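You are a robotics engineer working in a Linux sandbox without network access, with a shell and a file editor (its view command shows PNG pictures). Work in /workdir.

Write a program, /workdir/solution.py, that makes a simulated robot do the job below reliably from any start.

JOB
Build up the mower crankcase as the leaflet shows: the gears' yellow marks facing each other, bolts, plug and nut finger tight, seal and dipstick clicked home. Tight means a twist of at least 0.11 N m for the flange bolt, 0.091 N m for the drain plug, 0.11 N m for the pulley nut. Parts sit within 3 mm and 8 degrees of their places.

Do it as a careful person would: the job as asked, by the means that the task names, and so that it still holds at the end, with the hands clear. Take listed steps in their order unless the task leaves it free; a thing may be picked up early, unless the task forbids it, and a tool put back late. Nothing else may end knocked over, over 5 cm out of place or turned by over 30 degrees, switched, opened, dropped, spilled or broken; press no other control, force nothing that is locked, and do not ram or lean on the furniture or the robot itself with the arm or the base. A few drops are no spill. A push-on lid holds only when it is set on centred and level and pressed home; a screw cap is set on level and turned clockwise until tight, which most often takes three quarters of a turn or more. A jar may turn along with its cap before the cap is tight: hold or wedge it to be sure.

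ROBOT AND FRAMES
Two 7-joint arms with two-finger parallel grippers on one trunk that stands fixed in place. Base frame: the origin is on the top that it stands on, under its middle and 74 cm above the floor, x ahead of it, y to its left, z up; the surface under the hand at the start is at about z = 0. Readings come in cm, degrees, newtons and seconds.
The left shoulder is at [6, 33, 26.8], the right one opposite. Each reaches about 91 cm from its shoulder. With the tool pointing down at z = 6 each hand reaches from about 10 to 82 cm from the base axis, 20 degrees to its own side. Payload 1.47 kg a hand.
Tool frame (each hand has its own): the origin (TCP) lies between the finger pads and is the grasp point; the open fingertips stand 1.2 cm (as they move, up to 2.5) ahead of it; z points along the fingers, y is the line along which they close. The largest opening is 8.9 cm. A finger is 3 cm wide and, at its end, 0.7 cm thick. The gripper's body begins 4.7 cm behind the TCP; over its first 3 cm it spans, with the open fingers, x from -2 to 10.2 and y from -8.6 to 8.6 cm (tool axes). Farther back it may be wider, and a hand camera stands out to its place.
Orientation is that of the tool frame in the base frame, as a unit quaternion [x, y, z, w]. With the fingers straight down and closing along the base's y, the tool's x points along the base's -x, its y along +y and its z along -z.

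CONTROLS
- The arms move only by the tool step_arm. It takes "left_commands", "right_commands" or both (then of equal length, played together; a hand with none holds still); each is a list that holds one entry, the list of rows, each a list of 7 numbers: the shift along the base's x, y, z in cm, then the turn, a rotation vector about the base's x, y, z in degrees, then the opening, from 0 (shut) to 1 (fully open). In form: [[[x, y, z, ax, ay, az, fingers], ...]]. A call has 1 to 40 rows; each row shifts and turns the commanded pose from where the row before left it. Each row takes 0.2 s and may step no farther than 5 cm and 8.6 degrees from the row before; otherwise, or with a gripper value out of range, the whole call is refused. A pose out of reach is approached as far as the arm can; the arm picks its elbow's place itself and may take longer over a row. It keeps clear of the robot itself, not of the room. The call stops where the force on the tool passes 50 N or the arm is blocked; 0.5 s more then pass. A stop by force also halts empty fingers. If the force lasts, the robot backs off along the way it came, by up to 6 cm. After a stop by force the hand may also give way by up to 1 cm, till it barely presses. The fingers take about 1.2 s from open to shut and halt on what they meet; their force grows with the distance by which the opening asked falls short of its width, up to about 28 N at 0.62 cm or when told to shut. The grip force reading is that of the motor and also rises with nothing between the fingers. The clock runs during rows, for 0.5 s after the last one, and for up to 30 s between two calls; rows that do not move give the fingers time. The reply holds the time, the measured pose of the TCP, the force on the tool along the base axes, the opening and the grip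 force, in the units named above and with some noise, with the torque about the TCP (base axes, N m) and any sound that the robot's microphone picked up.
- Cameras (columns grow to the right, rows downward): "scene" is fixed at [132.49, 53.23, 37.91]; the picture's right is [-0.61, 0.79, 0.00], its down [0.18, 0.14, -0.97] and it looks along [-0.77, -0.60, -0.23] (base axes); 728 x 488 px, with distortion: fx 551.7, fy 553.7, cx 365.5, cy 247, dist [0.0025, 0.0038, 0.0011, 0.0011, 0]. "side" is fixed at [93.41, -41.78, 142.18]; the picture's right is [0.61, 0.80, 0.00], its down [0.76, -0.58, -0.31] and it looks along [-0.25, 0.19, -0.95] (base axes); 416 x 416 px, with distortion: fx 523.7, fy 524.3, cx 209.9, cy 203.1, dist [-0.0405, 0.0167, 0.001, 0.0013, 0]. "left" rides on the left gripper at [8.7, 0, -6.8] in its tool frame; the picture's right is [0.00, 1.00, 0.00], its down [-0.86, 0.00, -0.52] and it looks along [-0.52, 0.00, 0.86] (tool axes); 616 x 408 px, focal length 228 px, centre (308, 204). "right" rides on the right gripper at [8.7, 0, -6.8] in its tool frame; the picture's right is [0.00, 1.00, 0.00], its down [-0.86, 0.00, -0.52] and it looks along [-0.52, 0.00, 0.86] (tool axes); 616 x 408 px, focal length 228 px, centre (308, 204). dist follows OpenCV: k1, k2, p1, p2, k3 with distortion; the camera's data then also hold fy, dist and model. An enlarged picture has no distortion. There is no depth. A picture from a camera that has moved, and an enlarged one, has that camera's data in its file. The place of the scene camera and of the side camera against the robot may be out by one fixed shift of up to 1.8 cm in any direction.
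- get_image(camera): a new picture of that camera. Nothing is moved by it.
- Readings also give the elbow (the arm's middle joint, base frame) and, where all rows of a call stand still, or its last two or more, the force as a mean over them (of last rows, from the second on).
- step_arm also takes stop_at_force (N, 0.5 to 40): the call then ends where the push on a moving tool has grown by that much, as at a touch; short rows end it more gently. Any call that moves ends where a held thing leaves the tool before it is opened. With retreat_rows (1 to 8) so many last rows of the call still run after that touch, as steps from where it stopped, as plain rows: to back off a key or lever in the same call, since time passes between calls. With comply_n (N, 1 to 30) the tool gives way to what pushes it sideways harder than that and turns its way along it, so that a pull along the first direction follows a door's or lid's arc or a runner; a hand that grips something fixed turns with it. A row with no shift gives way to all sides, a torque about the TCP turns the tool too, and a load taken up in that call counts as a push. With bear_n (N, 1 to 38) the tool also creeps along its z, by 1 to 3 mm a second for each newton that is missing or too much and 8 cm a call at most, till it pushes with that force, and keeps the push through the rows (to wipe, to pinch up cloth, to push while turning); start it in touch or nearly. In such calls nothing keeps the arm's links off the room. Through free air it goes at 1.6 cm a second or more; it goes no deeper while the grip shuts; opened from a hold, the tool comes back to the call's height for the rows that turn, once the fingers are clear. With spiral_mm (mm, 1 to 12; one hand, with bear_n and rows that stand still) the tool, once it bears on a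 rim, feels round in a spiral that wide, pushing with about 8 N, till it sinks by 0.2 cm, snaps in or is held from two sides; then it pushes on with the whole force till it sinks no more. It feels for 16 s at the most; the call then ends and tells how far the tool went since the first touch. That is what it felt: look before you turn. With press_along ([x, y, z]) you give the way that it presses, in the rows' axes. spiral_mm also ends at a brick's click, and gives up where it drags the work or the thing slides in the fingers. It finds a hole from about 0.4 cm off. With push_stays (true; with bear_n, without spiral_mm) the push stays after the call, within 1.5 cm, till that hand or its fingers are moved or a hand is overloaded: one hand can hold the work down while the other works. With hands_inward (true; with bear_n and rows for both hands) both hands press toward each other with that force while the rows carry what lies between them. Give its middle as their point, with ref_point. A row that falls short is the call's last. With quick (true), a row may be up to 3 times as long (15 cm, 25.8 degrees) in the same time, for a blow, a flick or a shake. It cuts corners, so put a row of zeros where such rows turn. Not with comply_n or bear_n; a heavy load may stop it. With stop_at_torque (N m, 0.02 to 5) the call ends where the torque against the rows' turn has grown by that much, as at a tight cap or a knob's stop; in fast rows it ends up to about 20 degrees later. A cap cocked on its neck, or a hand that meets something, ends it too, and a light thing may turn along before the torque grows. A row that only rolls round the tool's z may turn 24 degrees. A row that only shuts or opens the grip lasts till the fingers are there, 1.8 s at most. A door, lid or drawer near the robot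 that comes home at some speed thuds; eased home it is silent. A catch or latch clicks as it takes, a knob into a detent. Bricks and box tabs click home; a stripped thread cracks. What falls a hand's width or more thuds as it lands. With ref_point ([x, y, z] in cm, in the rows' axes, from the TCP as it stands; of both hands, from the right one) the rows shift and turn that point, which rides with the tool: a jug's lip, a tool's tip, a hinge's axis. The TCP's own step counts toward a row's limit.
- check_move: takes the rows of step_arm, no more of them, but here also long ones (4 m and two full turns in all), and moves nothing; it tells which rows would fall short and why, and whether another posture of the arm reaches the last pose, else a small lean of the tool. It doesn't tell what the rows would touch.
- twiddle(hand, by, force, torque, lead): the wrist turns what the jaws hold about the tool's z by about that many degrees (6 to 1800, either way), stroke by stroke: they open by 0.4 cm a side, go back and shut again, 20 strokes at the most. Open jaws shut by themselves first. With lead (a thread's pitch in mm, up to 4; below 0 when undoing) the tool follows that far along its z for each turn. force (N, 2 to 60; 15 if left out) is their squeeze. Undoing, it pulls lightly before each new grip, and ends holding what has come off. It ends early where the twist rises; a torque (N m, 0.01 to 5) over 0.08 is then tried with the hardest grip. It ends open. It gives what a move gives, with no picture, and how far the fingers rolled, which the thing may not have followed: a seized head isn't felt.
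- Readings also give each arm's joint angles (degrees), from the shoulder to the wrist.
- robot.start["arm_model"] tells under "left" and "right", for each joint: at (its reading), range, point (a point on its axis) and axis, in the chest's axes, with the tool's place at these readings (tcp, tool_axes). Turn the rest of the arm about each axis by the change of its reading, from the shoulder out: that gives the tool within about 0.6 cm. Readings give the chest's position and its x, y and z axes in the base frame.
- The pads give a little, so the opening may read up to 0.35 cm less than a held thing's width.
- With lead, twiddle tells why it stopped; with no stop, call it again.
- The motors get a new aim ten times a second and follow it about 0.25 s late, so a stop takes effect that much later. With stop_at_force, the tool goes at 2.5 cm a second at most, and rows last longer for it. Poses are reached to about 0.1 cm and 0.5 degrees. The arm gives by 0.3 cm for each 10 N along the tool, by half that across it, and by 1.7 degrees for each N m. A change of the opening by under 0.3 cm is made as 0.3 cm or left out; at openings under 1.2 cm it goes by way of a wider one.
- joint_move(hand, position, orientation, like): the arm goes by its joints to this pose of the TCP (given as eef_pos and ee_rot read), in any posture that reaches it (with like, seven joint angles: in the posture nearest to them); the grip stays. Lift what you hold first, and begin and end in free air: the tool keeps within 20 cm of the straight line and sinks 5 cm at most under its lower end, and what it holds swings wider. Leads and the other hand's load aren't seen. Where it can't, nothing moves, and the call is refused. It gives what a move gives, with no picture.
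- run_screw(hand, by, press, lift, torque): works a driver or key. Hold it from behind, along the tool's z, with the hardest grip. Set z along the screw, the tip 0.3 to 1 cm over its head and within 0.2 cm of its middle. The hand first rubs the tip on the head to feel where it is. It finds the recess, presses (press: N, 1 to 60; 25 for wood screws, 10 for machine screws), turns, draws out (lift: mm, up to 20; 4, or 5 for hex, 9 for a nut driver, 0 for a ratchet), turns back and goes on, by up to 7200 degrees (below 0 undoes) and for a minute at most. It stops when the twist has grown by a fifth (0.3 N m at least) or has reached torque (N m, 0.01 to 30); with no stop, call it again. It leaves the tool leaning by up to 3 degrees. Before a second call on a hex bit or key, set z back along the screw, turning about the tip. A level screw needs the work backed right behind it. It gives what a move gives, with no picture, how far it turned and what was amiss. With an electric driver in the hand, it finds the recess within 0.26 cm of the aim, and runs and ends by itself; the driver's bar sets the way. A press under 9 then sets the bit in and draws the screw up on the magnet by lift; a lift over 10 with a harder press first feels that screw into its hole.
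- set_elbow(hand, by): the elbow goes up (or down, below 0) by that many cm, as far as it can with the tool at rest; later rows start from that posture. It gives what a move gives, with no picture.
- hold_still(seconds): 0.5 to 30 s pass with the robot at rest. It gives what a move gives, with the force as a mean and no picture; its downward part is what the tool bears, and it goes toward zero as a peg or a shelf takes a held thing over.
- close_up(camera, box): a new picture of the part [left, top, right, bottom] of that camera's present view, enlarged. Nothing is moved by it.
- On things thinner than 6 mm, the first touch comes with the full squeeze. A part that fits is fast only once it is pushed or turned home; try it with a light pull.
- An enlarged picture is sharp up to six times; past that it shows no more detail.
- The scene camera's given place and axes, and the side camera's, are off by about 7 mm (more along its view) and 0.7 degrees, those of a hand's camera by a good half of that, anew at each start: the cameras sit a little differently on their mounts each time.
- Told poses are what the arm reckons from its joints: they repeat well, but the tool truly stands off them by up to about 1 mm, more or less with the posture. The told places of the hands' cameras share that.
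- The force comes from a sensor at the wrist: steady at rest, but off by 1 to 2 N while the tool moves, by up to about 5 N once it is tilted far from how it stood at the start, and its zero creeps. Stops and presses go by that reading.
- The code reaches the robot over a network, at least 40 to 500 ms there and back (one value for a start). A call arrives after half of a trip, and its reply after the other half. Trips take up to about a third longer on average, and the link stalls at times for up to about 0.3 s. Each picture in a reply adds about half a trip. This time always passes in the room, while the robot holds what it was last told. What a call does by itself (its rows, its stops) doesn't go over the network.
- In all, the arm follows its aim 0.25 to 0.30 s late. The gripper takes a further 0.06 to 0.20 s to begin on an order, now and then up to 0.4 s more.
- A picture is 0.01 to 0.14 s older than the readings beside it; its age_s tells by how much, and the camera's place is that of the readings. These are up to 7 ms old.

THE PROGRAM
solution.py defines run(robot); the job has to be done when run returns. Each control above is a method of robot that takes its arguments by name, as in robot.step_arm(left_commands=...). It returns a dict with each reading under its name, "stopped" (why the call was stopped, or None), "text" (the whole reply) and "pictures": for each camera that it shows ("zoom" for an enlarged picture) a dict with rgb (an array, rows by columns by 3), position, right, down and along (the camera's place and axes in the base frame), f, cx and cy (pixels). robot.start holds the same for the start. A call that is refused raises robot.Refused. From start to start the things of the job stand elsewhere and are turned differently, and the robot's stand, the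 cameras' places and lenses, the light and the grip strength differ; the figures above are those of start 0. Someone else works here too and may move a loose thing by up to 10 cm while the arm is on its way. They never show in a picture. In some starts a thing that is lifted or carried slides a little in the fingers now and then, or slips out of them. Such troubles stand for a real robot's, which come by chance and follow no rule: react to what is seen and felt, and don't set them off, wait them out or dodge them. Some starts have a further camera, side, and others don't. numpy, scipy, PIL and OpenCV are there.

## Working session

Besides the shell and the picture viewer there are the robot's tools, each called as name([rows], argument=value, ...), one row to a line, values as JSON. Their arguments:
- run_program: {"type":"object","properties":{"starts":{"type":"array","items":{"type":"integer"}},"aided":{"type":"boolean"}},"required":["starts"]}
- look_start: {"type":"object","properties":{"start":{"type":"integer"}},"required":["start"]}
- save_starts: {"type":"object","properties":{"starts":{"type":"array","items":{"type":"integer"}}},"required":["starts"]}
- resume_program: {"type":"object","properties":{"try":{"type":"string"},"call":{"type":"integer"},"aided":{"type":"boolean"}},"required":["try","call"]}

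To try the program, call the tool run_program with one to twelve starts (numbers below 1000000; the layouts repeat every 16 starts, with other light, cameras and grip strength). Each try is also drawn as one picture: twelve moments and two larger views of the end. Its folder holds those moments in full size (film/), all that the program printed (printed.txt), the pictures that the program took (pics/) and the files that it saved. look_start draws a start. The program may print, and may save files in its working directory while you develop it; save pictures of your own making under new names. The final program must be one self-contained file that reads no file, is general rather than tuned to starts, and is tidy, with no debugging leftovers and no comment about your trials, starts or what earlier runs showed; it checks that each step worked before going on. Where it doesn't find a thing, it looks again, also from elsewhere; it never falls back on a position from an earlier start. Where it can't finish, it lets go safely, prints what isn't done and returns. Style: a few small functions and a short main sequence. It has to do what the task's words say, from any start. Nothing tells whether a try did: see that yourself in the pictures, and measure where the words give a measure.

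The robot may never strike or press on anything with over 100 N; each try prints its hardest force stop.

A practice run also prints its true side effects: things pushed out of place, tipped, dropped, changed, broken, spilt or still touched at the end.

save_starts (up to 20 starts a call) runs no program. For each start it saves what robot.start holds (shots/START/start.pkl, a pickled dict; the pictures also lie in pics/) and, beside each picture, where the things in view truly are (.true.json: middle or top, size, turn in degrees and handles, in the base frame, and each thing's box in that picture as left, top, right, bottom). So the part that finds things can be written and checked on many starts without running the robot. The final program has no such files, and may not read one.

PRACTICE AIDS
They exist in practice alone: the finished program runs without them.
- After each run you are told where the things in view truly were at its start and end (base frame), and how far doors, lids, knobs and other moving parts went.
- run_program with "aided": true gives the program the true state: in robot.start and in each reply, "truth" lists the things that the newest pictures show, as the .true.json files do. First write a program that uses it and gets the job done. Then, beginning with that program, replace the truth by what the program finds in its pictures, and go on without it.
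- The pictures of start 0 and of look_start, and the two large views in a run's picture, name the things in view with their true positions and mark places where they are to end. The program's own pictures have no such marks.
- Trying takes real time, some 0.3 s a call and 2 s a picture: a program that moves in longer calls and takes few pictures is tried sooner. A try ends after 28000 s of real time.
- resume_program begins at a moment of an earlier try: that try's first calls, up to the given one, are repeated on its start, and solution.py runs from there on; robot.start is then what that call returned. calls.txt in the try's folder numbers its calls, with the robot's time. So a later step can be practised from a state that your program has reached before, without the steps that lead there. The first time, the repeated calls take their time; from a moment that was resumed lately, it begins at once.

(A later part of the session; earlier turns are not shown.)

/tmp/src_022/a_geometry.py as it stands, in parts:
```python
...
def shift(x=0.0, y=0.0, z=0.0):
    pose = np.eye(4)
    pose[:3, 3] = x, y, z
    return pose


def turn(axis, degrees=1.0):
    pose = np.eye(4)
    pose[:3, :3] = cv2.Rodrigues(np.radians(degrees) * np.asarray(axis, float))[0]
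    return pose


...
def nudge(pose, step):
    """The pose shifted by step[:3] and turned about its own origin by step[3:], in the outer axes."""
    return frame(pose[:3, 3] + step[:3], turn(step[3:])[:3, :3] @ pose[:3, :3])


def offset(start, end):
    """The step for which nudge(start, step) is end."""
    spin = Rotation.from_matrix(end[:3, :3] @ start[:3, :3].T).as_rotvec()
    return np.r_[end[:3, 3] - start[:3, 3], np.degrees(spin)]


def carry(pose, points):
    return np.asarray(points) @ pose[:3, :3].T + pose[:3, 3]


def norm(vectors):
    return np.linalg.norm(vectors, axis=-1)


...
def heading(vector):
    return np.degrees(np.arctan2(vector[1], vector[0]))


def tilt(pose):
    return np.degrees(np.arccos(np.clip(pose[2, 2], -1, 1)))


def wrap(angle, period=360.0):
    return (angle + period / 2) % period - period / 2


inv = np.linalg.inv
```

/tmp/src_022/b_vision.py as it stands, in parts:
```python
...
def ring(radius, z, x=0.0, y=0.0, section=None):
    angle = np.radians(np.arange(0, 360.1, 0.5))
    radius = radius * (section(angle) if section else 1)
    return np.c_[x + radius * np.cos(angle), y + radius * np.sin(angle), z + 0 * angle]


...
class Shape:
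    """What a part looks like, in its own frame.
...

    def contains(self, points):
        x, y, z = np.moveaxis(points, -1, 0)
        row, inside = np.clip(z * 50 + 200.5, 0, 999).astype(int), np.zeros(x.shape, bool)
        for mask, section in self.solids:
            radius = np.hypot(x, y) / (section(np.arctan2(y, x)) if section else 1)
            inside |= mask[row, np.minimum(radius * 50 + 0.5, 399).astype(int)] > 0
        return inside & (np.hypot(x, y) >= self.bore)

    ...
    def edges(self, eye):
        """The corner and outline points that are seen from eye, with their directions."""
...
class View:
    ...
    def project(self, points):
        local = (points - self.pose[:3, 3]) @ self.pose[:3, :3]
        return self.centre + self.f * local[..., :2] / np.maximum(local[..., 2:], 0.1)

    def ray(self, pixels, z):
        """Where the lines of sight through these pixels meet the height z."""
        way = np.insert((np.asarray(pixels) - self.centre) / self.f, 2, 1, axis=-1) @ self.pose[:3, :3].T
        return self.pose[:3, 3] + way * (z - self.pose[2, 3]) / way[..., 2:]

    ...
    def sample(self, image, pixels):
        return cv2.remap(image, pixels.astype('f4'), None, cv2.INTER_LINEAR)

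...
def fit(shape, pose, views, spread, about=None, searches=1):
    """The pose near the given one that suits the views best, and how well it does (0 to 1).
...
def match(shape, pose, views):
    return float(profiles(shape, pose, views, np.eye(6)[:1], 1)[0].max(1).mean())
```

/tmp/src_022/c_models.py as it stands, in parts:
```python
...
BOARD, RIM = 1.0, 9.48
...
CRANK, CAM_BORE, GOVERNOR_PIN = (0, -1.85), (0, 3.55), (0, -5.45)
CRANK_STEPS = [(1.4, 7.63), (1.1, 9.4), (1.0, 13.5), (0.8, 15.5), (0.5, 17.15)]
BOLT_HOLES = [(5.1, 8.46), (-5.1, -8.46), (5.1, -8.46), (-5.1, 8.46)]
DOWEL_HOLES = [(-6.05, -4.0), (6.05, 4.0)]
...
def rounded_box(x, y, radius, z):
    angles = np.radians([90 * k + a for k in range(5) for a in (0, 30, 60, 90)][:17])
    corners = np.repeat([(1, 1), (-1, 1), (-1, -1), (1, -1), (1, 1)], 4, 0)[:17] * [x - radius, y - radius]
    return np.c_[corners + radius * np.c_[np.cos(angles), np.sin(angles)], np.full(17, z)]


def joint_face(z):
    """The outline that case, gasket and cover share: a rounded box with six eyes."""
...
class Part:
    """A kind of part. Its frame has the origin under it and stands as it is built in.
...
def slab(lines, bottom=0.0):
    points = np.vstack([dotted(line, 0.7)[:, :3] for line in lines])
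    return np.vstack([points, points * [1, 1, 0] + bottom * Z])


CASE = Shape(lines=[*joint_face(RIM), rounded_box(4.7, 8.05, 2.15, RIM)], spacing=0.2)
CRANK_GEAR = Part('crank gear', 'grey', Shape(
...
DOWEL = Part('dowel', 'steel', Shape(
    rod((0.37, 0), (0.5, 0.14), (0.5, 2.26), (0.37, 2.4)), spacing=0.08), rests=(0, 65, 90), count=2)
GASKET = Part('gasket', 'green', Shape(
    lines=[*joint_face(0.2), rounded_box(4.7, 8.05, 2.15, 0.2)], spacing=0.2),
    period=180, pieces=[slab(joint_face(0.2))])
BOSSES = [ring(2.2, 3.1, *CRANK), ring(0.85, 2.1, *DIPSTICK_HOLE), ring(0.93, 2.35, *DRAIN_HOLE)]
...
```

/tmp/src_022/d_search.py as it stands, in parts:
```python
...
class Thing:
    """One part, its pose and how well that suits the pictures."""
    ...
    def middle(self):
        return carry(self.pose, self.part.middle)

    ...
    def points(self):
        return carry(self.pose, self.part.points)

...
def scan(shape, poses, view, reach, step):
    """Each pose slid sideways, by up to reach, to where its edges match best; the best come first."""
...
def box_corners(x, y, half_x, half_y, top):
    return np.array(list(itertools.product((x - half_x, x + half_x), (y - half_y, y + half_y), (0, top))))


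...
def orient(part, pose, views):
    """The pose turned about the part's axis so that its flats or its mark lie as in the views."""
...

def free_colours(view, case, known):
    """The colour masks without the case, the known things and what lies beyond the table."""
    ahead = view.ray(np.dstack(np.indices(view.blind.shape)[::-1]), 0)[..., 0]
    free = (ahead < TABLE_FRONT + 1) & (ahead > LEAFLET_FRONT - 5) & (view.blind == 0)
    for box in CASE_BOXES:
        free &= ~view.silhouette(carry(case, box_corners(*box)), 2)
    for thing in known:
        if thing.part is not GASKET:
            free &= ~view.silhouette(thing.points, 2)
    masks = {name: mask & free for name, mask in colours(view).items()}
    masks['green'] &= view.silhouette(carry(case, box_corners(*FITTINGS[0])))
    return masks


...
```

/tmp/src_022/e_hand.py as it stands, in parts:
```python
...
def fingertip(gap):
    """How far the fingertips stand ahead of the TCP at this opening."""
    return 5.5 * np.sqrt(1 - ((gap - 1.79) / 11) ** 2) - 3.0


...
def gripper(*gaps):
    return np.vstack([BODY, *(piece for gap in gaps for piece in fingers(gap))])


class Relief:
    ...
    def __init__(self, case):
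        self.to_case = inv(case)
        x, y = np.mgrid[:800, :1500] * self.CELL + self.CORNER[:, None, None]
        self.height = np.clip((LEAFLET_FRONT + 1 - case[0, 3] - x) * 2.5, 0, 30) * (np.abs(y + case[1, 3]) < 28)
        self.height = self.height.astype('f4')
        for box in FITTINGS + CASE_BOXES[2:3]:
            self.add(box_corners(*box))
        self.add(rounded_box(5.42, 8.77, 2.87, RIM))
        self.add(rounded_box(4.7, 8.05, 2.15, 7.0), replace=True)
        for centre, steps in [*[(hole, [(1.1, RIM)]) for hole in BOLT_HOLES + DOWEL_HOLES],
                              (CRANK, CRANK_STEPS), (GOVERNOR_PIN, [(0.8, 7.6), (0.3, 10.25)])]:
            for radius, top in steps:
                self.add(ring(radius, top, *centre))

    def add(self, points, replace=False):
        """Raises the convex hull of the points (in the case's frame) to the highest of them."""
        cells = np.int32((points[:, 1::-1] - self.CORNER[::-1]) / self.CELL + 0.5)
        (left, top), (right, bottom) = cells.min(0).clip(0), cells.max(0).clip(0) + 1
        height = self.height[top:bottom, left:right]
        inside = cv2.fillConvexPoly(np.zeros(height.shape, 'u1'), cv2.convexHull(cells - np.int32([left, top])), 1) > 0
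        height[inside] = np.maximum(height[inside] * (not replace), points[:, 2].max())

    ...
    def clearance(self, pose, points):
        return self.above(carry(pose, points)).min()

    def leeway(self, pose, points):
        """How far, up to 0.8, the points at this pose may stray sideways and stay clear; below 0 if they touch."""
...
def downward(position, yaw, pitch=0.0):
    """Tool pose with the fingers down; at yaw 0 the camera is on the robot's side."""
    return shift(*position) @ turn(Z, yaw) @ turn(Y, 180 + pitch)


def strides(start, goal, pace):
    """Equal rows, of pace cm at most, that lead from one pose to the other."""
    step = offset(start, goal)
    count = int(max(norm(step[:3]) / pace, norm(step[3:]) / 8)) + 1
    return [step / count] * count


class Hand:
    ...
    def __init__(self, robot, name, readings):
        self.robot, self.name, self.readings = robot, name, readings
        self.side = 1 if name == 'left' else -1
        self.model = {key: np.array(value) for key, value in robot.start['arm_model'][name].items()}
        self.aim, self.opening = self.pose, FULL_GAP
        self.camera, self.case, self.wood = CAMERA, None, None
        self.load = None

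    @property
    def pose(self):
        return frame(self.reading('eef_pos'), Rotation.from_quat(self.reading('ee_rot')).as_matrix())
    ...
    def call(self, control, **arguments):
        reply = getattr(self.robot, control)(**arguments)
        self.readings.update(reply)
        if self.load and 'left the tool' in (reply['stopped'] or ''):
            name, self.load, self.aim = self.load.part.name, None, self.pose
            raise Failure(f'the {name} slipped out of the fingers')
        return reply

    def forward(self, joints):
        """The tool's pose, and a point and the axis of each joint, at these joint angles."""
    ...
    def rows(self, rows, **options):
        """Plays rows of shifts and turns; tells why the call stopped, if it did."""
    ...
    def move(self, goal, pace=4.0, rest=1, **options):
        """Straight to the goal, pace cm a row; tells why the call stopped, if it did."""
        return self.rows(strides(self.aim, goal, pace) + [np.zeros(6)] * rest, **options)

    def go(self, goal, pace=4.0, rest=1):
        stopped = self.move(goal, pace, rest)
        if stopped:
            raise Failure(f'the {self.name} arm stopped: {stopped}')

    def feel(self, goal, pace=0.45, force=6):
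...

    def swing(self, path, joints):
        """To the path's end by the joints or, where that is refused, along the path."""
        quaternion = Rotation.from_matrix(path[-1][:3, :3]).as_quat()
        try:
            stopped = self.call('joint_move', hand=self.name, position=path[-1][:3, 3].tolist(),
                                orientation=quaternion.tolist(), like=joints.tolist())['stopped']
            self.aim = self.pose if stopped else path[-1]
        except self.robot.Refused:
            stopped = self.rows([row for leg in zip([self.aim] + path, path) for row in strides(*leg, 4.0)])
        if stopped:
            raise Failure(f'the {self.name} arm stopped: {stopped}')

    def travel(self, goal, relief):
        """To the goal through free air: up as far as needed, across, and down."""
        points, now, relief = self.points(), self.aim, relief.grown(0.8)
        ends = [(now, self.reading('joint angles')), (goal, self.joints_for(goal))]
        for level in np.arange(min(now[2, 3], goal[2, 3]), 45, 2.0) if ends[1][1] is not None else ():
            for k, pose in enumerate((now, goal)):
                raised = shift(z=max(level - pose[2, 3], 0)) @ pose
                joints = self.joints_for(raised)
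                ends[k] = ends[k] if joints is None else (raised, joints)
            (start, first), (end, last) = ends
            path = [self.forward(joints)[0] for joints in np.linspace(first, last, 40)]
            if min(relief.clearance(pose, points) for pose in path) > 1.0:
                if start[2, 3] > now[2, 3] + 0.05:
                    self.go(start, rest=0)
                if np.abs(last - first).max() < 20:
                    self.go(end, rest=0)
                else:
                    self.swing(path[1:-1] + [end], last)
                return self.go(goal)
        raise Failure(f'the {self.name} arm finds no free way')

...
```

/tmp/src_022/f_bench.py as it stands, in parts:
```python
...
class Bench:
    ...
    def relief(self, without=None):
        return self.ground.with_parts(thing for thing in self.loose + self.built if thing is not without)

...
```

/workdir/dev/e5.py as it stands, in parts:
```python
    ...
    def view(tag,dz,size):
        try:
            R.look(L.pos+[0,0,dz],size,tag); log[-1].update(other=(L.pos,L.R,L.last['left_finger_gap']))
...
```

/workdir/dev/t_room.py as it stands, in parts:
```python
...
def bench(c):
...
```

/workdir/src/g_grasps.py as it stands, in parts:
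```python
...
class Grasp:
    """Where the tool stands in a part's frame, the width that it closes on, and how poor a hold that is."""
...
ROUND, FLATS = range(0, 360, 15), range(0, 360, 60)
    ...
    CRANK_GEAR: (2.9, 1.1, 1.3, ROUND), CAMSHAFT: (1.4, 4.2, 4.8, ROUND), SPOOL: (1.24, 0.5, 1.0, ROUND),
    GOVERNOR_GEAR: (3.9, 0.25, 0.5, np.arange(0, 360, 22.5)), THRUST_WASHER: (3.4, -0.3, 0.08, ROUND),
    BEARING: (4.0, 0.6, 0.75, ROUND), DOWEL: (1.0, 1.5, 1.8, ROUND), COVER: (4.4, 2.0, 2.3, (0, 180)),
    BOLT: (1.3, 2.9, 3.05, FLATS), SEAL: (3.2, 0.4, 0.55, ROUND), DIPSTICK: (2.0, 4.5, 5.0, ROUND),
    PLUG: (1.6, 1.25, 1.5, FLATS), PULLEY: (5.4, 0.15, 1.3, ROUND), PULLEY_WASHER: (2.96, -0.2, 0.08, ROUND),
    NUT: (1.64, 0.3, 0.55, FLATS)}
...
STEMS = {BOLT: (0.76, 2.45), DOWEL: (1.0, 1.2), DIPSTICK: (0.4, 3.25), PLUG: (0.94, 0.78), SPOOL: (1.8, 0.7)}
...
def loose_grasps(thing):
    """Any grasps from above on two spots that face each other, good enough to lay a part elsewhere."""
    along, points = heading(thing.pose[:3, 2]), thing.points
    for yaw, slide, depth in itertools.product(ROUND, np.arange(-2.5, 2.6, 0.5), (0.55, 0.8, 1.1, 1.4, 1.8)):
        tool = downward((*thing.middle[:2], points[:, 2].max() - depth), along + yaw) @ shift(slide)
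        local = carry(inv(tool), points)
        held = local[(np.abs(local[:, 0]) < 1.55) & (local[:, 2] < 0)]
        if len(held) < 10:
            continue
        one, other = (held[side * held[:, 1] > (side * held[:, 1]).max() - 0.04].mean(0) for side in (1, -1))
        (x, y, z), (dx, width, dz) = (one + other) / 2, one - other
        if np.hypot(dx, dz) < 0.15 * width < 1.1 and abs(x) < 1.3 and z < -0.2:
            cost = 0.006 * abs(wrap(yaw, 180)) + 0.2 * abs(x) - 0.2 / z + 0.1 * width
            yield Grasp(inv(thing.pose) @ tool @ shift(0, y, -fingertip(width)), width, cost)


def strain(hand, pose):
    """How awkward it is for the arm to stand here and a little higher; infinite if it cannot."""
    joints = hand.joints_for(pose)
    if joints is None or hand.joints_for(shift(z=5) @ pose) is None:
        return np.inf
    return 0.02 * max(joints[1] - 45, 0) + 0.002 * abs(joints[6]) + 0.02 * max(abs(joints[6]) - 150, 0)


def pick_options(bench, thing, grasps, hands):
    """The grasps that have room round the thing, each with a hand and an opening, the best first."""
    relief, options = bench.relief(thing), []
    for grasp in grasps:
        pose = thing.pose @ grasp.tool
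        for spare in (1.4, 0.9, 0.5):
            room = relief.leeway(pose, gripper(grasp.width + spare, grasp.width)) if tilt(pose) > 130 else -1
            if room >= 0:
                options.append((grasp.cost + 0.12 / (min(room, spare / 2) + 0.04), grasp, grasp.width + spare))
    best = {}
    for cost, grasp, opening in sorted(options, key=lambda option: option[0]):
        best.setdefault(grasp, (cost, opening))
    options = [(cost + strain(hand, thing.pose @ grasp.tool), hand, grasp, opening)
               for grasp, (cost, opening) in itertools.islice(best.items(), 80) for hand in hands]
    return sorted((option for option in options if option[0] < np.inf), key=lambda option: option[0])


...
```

```bash
cd /workdir && python3 dev/lowers.py 021 5 14 15 | cut -c1-210; grep -h "heard" runs/021_start*/out.txt | sed 's/.*\(press<\|lower<\|screw_in\|sink<[a-z]*\).*heard/\1 heard/' | cut -c1-80 | sort | uniq -c | sort -rn | head; grep -h "screw_in" runs/021_start{4,10}/out.txt | sed 's/{.*}//' | cut -c1-260 | head -14
```

```text
 0 s5 at -0.01,-1.90 z13.69 t0.2 | F5T +0.02,+0.04 z13.11 | F6T +0.03,+0.02 z13.02 | F20T +0.11,+0.24 z12.45 f3,3,-5 | F38 +0.24,+0.42 z11.02 f-6,2,19 | => T z11.21 t41.0
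10 s5 at 0.03,-1.92 z13.76 t0.2 | F5T +0.06,+0.00 z13.26 | S +0.03,+0.05 z12.79 | F6T +0.03,+0.05 z12.79 | F20T +0.13,+0.13 z12.48 f2,3,-3 | F38 +0.18,+0.24 z10.77 f-3,-2,13 | => T z11.39 t3.5
13 s5 at 0.03,-1.83 z13.68 t0.1 | F5T -0.03,-0.07 z13.28 | S -0.04,-0.11 z12.58 | F6T -0.04,-0.11 z12.58 | F20 +0.06,+0.10 z10.73 f-2,-1,12 | F38 +0.06,+0.11 z9.62 f-3,-2,12 | => T z10.25 t2.8
14 s5 at -0.05,-1.86 z13.77 t0.0 | F5T +0.07,+0.05 z13.08 | F6T +0.06,+0.05 z13.08 | F20T +0.08,+0.13 z12.45 | F38 +0.19,+0.19 z9.39 f-5,-0,13 | => T z9.94 t2.8
 3 s5 at -0.01,-1.76 z13.72 t0.6 | F5T +0.05,-0.04 z13.23 | S +0.02,-0.08 z12.76 | F6T +0.02,-0.07 z12.76 | F20 +0.27,+0.35 z11.03 f-2,-1,16 | F38 +0.31,+0.36 z9.58 f-0,0,16 | => T z9.53 t10.5
 4 s5 at -0.04,-1.89 z13.68 t0.3 | F5T +0.01,+0.03 z13.26 | S +0.09,+0.04 z12.76 | F6T +0.09,+0.04 z12.76 | F20 +0.28,+0.38 z10.90 f-2,0,18 | F38 +0.30,+0.46 z9.67 f-2,1,18 | => T z9.17 t3.8
 8 s5 at -0.03,-1.87 z13.70 t0.1 | F5T +0.04,+0.04 z13.29 | S +0.01,-0.07 z12.86 | F6T +0.01,-0.07 z12.86 | F20T +0.10,+0.04 z12.64 | F38 +0.31,+0.36 z9.81 f-3,2,17 | => T z9.27 t17.6
 0 s14 at -0.06,-1.80 z13.70 t0.4 | F5 -0.03,-0.06 z12.68 | => T z12.77 t4.3
10 s14 at -0.04,-1.87 z14.15 t0.1 | F5T -0.02,-0.01 z14.03 | S -0.07,+0.10 z12.18 | F6 -0.09,+0.13 z12.54 | => F z13.12 t0.6
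10 s14 at -0.06,-1.88 z14.15 t0.2 | F5T -0.07,+0.07 z13.75 | S -0.21,+0.08 z12.07 | F6 -0.23,+0.10 z12.52 | => F z13.08 t7.6
10 s14 at 0.04,-1.92 z13.70 t0.1 | F5T +0.02,+0.05 z13.02 | S -0.08,+0.20 z12.31 | F6 -0.12,+0.19 z12.53 | => T z12.76 t1.2
13 s14 at -0.03,-1.76 z13.70 t0.3 | F5T +0.03,-0.10 z12.69 | => T z12.88 t13.4
14 s14 at 0.06,-1.91 z13.76 t0.3 | F5T -0.01,+0.00 z12.94 | S -0.04,+0.13 z12.23 | F6 -0.04,+0.12 z12.56 | => T z12.91 t5.3
 3 s14 at -0.04,-1.82 z13.75 t0.2 | F5 -0.01,+0.01 z12.63 | => T z12.91 t15.1
 4 s14 at -0.02,-1.86 z13.72 t0.4 | F5T -0.03,+0.01 z12.64 | => T z12.89 t14.2
 8 s14 at -0.12,-1.86 z13.70 t0.3 | F5 +0.05,-0.01 z12.59 | => T z12.67 t3.1
 0 s15 at 2.92,-5.85 z12.14 t0.4 | F5 +0.02,+0.03 z8.42 | => T z8.29 t1.6
10 s15 at 2.91,-5.96 z12.08 t0.3 | F5 -0.02,-0.01 z8.26 | => T z8.22 t1.8
13 s15 at 2.89,-5.95 z12.03 t0.1 | F5 +0.05,+0.03 z8.26 | => T z8.26 t0.4
14 s15 at 2.87,-6.03 z12.00 t0.4 | F5 -0.01,-0.01 z8.26 | => T z8.21 t0.2
 3 s15 at 2.87,-5.92 z12.03 t0.5 | F5T +0.04,+0.01 z11.48 | S -0.05,-0.12 z7.75 f1,-3,2 | F6 -0.04,-0.07 z8.23 f1,-3,1 | => T z8.25 t2.0
 4 s15 at 2.94,-6.01 z12.04 t0.1 | F5 +0.04,+0.03 z8.27 | => T z8.26 t1.8
 8 s15 at 2.86,-5.94 z12.03 t0.1 | F5 -0.03,+0.00 z8.27 | => T z8.21 t1.9
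      4 sink<press heard: snap
      2 sink<press heard: snap stops so far: 2, the hardest at 50 N
      2 sink<press heard: snap stops so far: 1, the hardest at 75 N
      2 sink<press heard: snap stops so far: 1, the hardest at 50 N
      2 sink<press heard: snap hardest press of base, trunk or arm so far: 71 N stops so
      1 sink<press heard: snap stops so far: 1, the hardest at 55 N stopped in row 14 (l
      1 sink<press heard: snap stops so far: 1, the hardest at 55 N
  #733 t=1317 l twiddle  screw_in<deliver<install p=[54.67 13.43 14.52] f=[-0.3  0.4 -0.1] g=1.92 stops so far: 2, the hardest at 50 N fingers rolled: 1080.0 strokes: 7
  #734 t=1392 l twiddle  screw_in<deliver<install p=[54.66 13.42 14.21] f=[-0.5  0.7  0. ] g=1.92 stops so far: 2, the hardest at 50 N fingers rolled: 906.0 strokes: 8 stopped: the twist at the wrist rose to the torque asked for
  #807 t=1575 l twiddle  screw_in<deliver<install p=[44.39 -3.5  14.5 ] f=[-0.3  0.7 -0.3] g=1.92 stops so far: 2, the hardest at 50 N fingers rolled: 1080.0 strokes: 7
  #808 t=1641 l twiddle  screw_in<deliver<install p=[44.45 -3.51 14.34] f=[-0.2  0.6  0. ] g=1.92 stops so far: 2, the hardest at 50 N fingers rolled: 843.0 strokes: 7 stopped: the twist at the wrist rose to the torque asked for
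  #888 t=1835 l twiddle  screw_in<deliver<install p=[54.61 -3.44 14.44] f=[ 0.   0.6 -0.2] g=1.95 stops so far: 2, the hardest at 50 N fingers rolled: 1080.0 strokes: 7
  #889 t=1902 l twiddle  screw_in<deliver<install p=[54.63 -3.47 14.21] f=[ 0.2  0.6 -0.3] g=1.92 stops so far: 2, the hardest at 50 N fingers rolled: 849.0 strokes: 7 stopped: the twist at the wrist rose to the torque asked for
  #971 t=2099 l twiddle  screw_in<deliver<install p=[44.5  13.44 14.6 ] f=[ 0.2  0.3 -0.3] g=1.92 stops so far: 2, the hardest at 50 N fingers rolled: 1050.0 strokes: 7
  #972 t=2160 l twiddle  screw_in<deliver<install p=[44.52 13.42 14.17] f=[0.1 0.  0.1] g=1.92 stops so far: 2, the hardest at 50 N fingers rolled: 900.0 strokes: 6
  #973 t=2179 l twiddle  screw_in<deliver<install p=[44.56 13.43 14.16] f=[0.2 0.4 0.1] g=1.92 stops so far: 2, the hardest at 50 N fingers rolled: 1.0 strokes: 2 stopped: the twist at the wrist rose to the torque asked for
  #1184 t=2543 r twiddle  screw_in<deliver<install p=[51.75 10.16 15.19] f=[0.1 1.4 0.2] g=2.36 stops so far: 2, the hardest at 50 N fingers rolled: 1000.0 strokes: 7
  #1185 t=2565 r twiddle  screw_in<deliver<install p=[51.73 10.14 15.21] f=[0.1 1.3 0. ] g=2.29 stops so far: 2, the hardest at 50 N fingers rolled: 82.0 strokes: 3 stopped: the twist at the wrist rose to the torque asked for
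  #1298 t=2787 l twiddle  screw_in<deliver<install p=[49.55  3.13 19.05] f=[ 0.3  0.8 -0.3] g=2.64 stops so far: 2, the hardest at 50 N fingers rolled: 1060.0 strokes: 7
  #1299 t=2847 l twiddle  screw_in<deliver<install p=[49.56  3.09 18.66] f=[ 0.1  1.  -0.4] g=2.64 stops so far: 2, the hardest at 50 N fingers rolled: 930.0 strokes: 6
  #1300 t=2880 l twiddle  screw_in<deliver<install p=[49.59  3.11 18.53] f=[ 0.1  0.8 -0.1] g=2.64 stops so far: 2, the hardest at 50 N fingers rolled: 163.0 strokes: 4 stopped: the twist at the wrist rose to the torque asked for
```

```bash
cd /workdir && python3 - <<'E'
def edit(path, *pairs):
    s=open(path).read()
    for a,b in pairs:
        assert s.count(a)==1,(path,s.count(a),a)
        s=s.replace(a,b)
    open(path,'w').write(s)
open('dev/edit.py','w').write('''def edit(path, *pairs):
    s=open('/workdir/'+path).read()
    for a,b in pairs:
        assert s.count(a)==1,(path,s.count(a),a)
        s=s.replace(a,b)
    open('/workdir/'+path,'w').write(s)
''')
edit('src/b_vision.py',("""    def contains(self, points):""","""    def upper(self, z):
        \"\"\"The same shape without its edges below this height.\"\"\"
        shape = copy.copy(self)
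        shape.marks, shape.walls = (edges[edges[:, 2] >= z] for edges in (self.marks, self.walls))
        return shape

    def contains(self, points):"""))
edit('src/c_models.py',
("""CASE = Shape(lines=[*joint_face(RIM)""","""def band(z):
    \"\"\"Convex pieces that together make up the gasket.\"\"\"
    outer, inner = rounded_box(5.42, 8.77, 2.87, z), rounded_box(4.7, 8.05, 2.15, z)
    return [*(slab([outer[k:k + 3], inner[k:k + 3]]) for k in range(15)),
            *(slab([ring(1.1, z, *hole)]) for hole in BOLT_HOLES + DOWEL_HOLES)]


CASE = Shape(lines=[*joint_face(RIM)"""),
("""GASKET = Part('gasket', 'green', Shape(
    lines=[*joint_face(0.2), rounded_box(4.7, 8.05, 2.15, 0.2)], spacing=0.2),
    period=180, pieces=[slab(joint_face(0.2))])""","""GASKET = Part('gasket', 'green', Shape(
    lines=[*joint_face(0.2), rounded_box(4.7, 8.05, 2.15, 0.2)], spacing=0.2), period=180, pieces=band(0.2))"""))
edit('src/d_search.py',
("""def free_colours(view, case, known):""","""def hunt(thing, views):
    \"\"\"The ways in which the thing may lie near its place, judged by edges alone.\"\"\"
    part, poses = thing.part, [thing.pose]
    for rest in {*part.rests, 15, 30, 50}:
        attitudes = [shift(*thing.middle[:2], thing.points[:, 2].min()) @ way for way in part.attitudes(rest)]
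        poses += scan(part.shape, attitudes, views[0], 1.6, 0.12)[:2]
    for pose in poses:
        pose = fit(part.shape, pose, views, (.15, .15, 1.0, 7, 7, 7), searches=2)[0]
        pose, score = fit(part.shape, orient(part, pose, views), views, (.1, .1, .2, 3, 3, 3))
        yield Thing(part, orient(part, pose, views) if part.mark or part.flat else pose, score)


def level(thing, views):
    \"\"\"Sets a thing that stands nearly level quite level, unless the views speak against it.\"\"\"
    shape, pose = thing.part.shape, thing.pose
    spin = np.degrees(np.cross(pose[:3, 2], Z)) * np.sign(pose[2, 2])
    if norm(spin) < 12:
        upright = shift(*thing.middle) @ turn(-spin, -1) @ shift(*-thing.middle) @ pose
        upright, score = fit(shape, upright, views, (.05, .05, .1, 0, 0, 1))
        thing.pose = upright if score > match(shape, pose, views) - 0.02 else pose


def changes(before, view):
    \"\"\"Mask of what looks different in two views of the case from nearly the same place.\"\"\"
    old = before.sample(before.rgb, before.project(view.ray(np.dstack(np.indices(view.blind.shape)[::-1]), RIM)))
    new, old = (cv2.GaussianBlur(np.log(rgb.astype('f4') + 25), (0, 0), 1) for rgb in (view.rgb, old))
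    new -= np.median(new - old, (0, 1))
    beyond = np.maximum(new - cv2.dilate(old, np.ones((3, 3))), cv2.erode(old, np.ones((3, 3))) - new)
    return beyond.max(2) > 0.12


def free_colours(view, case, known):"""),
("turn(-spin, -1)","turn(spin)"))
edit('src/e_hand.py',
("""        self.add(rounded_box(4.7, 8.05, 2.15, 7.0), replace=True)
""","""        self.add(rounded_box(4.7, 8.05, 2.15, 6.0), replace=True)
        self.add(box_corners(-3, CRANK[1], 2, 0.7, 7.0))
"""),
("""(CRANK, CRANK_STEPS), (GOVERNOR_PIN""","""(CRANK, [(3.2, 7.0), *CRANK_STEPS]), (GOVERNOR_PIN"""),
("""        self.load = None

    @property
    def pose""","""        self.load, self.source, self.snapped = None, None, False

    @property
    def pose"""),
("""        self.readings.update(reply)
""","""        self.readings.update(reply)
        self.snapped |= 'snap' in reply['text']
"""),
("""        stopped = self.move(goal, pace, rest)
        if stopped:""","""        stopped = self.move(goal, pace, rest)
        if 'left the tool' in (stopped or ''):
            stopped = self.move(goal, pace, rest)
        if stopped:"""),
("""    def swing(self, path, joints):
        \"\"\"To the path's end by the joints or, where that is refused, along the path.\"\"\"
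        quaternion = Rotation.from_matrix(path[-1][:3, :3]).as_quat()
        try:
            stopped = self.call('joint_move', hand=self.name, position=path[-1][:3, 3].tolist(),
                                orientation=quaternion.tolist(), like=joints.tolist())['stopped']
            self.aim = self.pose if stopped else path[-1]
        except self.robot.Refused:
            stopped = self.rows([row for leg in zip([self.aim] + path, path) for row in strides(*leg, 4.0)])
        if stopped:
""","""    def swing(self, goal, joints):
        \"\"\"To the goal by the joints or, where that is refused, straight.\"\"\"
        quaternion = Rotation.from_matrix(goal[:3, :3]).as_quat()
        try:
            stopped = self.call('joint_move', hand=self.name, position=goal[:3, 3].tolist(),
                                orientation=quaternion.tolist(), like=joints.tolist())['stopped']
            self.aim = self.pose if stopped else goal
        except self.robot.Refused:
            stopped = self.move(goal, rest=0)
        if stopped:
"""),
("""            path = [self.forward(joints)[0] for joints in np.linspace(first, last, 40)]
            if min(relief.clearance(pose, points) for pose in path) > 1.0:
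                if start[2, 3] > now[2, 3] + 0.05:
                    self.go(start, rest=0)
                if np.abs(last - first).max() < 20:
                    self.go(end, rest=0)
                else:
                    self.swing(path[1:-1] + [end], last)
                return self.go(goal)
""","""            sweep = np.abs(last - first).max()
            postures = np.linspace(first, last, int(sweep / 110) + 2)
            stops = [start, *(self.forward(joints)[0] for joints in postures[1:-1]), end]
            arcs = (self.forward(joints)[0] for joints in np.linspace(first, last, 40))
            chords = (nudge(a, share * offset(a, b))
                      for a, b in zip(stops, stops[1:]) for share in np.linspace(0, 1, 20))
            if all(relief.clearance(pose, points) > 1.0 for pose in itertools.chain(arcs, chords)):
                if start[2, 3] > now[2, 3] + 0.05:
                    self.go(start, rest=0)
                for stop, joints in zip(stops[1:], postures[1:]):
                    self.swing(stop, joints) if sweep > 20 else self.go(stop, rest=0)
                return self.go(goal)
"""))
edit('src/g_grasps.py',
("THRUST_WASHER: (3.4, -0.3, 0.08, ROUND)","THRUST_WASHER: (3.4, -0.3, 0, ROUND)"),
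("PULLEY_WASHER: (2.96, -0.2, 0.08, ROUND)","PULLEY_WASHER: (2.96, -0.2, 0, ROUND)"),
("""    along, points = heading(thing.pose[:3, 2]), thing.points
    for yaw, slide, depth in itertools.product(ROUND, np.arange(-2.5, 2.6, 0.5), (0.55, 0.8, 1.1, 1.4, 1.8)):
        tool = downward((*thing.middle[:2], points[:, 2].max() - depth), along + yaw) @ shift(slide)
        local = carry(inv(tool), points)
        held = local[(np.abs(local[:, 0]) < 1.55) & (local[:, 2] < 0)]
        if len(held) < 10:
            continue
        one, other = (held[side * held[:, 1] > (side * held[:, 1]).max() - 0.04].mean(0) for side in (1, -1))
        (x, y, z), (dx, width, dz) = (one + other) / 2, one - other
        if np.hypot(dx, dz) < 0.15 * width < 1.1 and abs(x) < 1.3 and z < -0.2:
            cost = 0.006 * abs(wrap(yaw, 180)) + 0.2 * abs(x) - 0.2 / z + 0.1 * width
            yield Grasp(inv(thing.pose) @ tool @ shift(0, y, -fingertip(width)), width, cost)
""","""    along, points = heading(thing.pose[:3, 2]), thing.points
    lying = thing.part in STEMS and 45 < tilt(thing.pose) < 135
    yaws = range(0, 360, 15 if not lying else 90 if thing.part is DOWEL else 180)
    for yaw, roll, slide, depth in itertools.product(yaws, (0, -12, 12, -24, 24) if lying else (0,),
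                                                     np.arange(-3, 3.1, 0.4), (0.7, 0.9, 1.1, 1.35, 1.7)):
        tool = downward(thing.middle, along + yaw) @ turn(X, roll * (yaw % 180 == 0)) @ turn(Y, roll * (yaw % 180 > 0))
        tool = tool @ shift(slide, 0, carry(inv(tool), points)[:, 2].min() + depth)
        local = carry(inv(tool), points)
        held = local[(np.abs(local[:, 0]) < 1.55) & (local[:, 2] < 0.35)]
        if len(held) < 10:
            continue
        one, other = (held[side * held[:, 1] > (side * held[:, 1]).max() - 0.04].mean(0) for side in (1, -1))
        (x, y, z), (dx, width, dz) = (one + other) / 2, one - other
        lever = norm(carry(inv(tool), thing.middle) - (x, y, z))
        if np.hypot(dx, dz) < 0.15 * width < 1.1 and abs(x) < 1.2 and z < -0.17 and lever < 1.8:
            cost = 0.004 * abs(wrap(yaw, 180)) + 0.01 * abs(roll) + 0.2 * (abs(x) + lever) - 0.15 / z
            yield Grasp(inv(thing.pose) @ tool @ shift(0, y, -fingertip(width)), width, cost)
"""),
("""    return 0.02 * max(joints[1] - 45, 0) + 0.002 * abs(joints[6]) + 0.02 * max(abs(joints[6]) - 150, 0)
""","""    sunk = max(joints[1] - 44 - 0.25 * max(joints[0], 20), 0) * (joints[0] > 0)
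    return 0.02 * max(joints[1] - 45, 0) + 0.12 * sunk + 0.002 * abs(joints[6]) + 0.02 * max(abs(joints[6]) - 150, 0)
"""),
("""    relief, options = bench.relief(thing), []
    for grasp in grasps:
        pose = thing.pose @ grasp.tool
        for spare in (1.4, 0.9, 0.5):
            room = relief.leeway(pose, gripper(grasp.width + spare, grasp.width)) if tilt(pose) > 130 else -1
            if room >= 0:
                options.append((grasp.cost + 0.12 / (min(room, spare / 2) + 0.04), grasp, grasp.width + spare))
""","""    relief, options = bench.relief(thing), []
    for grasp in grasps:
        pose = shift(z=0.2 * (thing.part.height < 0.35)) @ thing.pose @ grasp.tool
        for spare in (1.4, 0.9, 0.5):
            room = relief.leeway(pose, gripper(grasp.width + spare, grasp.width)) if tilt(pose) > 130 else -1
            if room >= 0:
                cost = grasp.cost + 0.12 / (min(room, spare / 2) + 0.04) + bench.setbacks(pose)
                options.append((cost, grasp, grasp.width + spare))
"""))
E
python3 dev/log.py 021_start13 19 | cut -c1-220 | head -24
```

```text
STEP 19 nut call 1171 t 2123.8
 inspect bolt? [42.91 18.94 0. 0. 0. 0.] -> ('bolt', ([41.41, 20.59, 1.36, 78.52, -46.61, 12.46]), (0.52))
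 inspect bolt? [66.9 34.1 0. 0. 0. 0.] -> ('nut', ([67.6 , 33.95, 0.82, 89.38, 174.82, -96.14]), (0.64))
 pick nut left tool [68.05 33.91 2.77 180. 119.15 -5.18] in part [-1.64 1.06 -0.43 90.62 -32.91 147.09] width 1.89 opening 3.29 cost 0.73 j [-1. 43. 0. 89. 0. 48. -6.]
 LAY DOWN nut
 inspect nut? [42.72 29.48 5.47 39.6 179.48 -140.16] -> None
 inspect bolt? [69.81 6.07 0. 0. 0. 0.] -> None
 inspect bolt? [69.72 23.87 0. 0. 0. 0.] -> None
 inspect bolt? [56.16 13.7 0. 0. 0. 0.] -> None
 inspect bolt? [44.69 30.81 0. 0. 0. 0.] -> ('nut', ([43.96, 30.62, 1.85, 90.5 , -5.48, -122.12]), (0.38))
 pick nut left tool [44.51 30.57 3.9 180. 172.84 -5.48] in part [-2.05 0.03 0.57 90.5 -1. 179.] width 1.64 opening 3.04 cost 0.52 j [4. 6. 0. 147. 0. 27. -2.]
FAIL the nut is not where it was seen; trying again
 inspect nut [45.06 30.52 1.84 89.5 174.52 -122.12] -> ('nut', ([45.08, 30.82, 1.82, 89.86, 173.38, 83.64]), (0.54))
 pick nut left tool [44.54 30.88 3.75 180. 171.55 -6.62] in part [-1.69 -0.93 0.55 90.14 28.9 -151.1] width 1.89 opening 3.29 cost 0.54 j [3. 6. 0. 147. 0. 27. -3.]
 LAY DOWN nut
 inspect nut? [43.46 29.5 4.87 39.9 -179.46 144.2] -> ('nut', ([44.24, 29.4 , 1.09, 2.75, -166.39, 91.62]), (0.67))
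 pick nut left tool [44.11 29.37 3.89 177.25 13.61 -28.43] in part [0. 0. 2.8 180. 60. -120.] width 1.64 opening 3.04 cost 0.00 j [6. 5. 0. 149. -2. 23. -21.]
 LOWER from [49.56 3.1 17.33 0.06 -5.33 90.25] to 16.8
 #1301 t=2313 l [5] {'stop_at_force': 5} feel<sink p=[49.52 3.11 19.64] f=[1.3 -0.2 0.5] g=1.71 row 5 (left): TOUCH
 LOWERED True [49.6 3.12 16.75 0.72 154.96 89.86]
 #1303 t=2376 l twiddle {'by': 1800, 'force': 15, 'torque': 0.18, 'lead': 1.5} screw_in<deliver p=[49.45 3.15 19.17] f=[0.9 -0.7 0.2] g=2.64 fingers rolled: 1060.0 strokes: 7
 #1304 t=2437 l twiddle {'by': 1800, 'force': 15, 'torque': 0.18, 'lead': 1.5} screw_in<deliver p=[49.48 3.15 18.79] f=[1.2 -0.4 0.3] g=2.64 fingers rolled: 910.0 strokes: 6
 #1305 t=2470 l twiddle {'by': 1800, 'force': 15, 'torque': 0.18, 'lead': 1.5} screw_in<deliver p=[49.55 3.11 18.72] f=[1. -0.3 0.] g=2.64 fingers rolled: 182.0 strokes: 4 stopped: the twist at the wrist rose to the torq
 EXAMINE nut (([0.08, 0. , -0.04, 0.97, -145.35, 29.85]), (0.76), np.True_)
```

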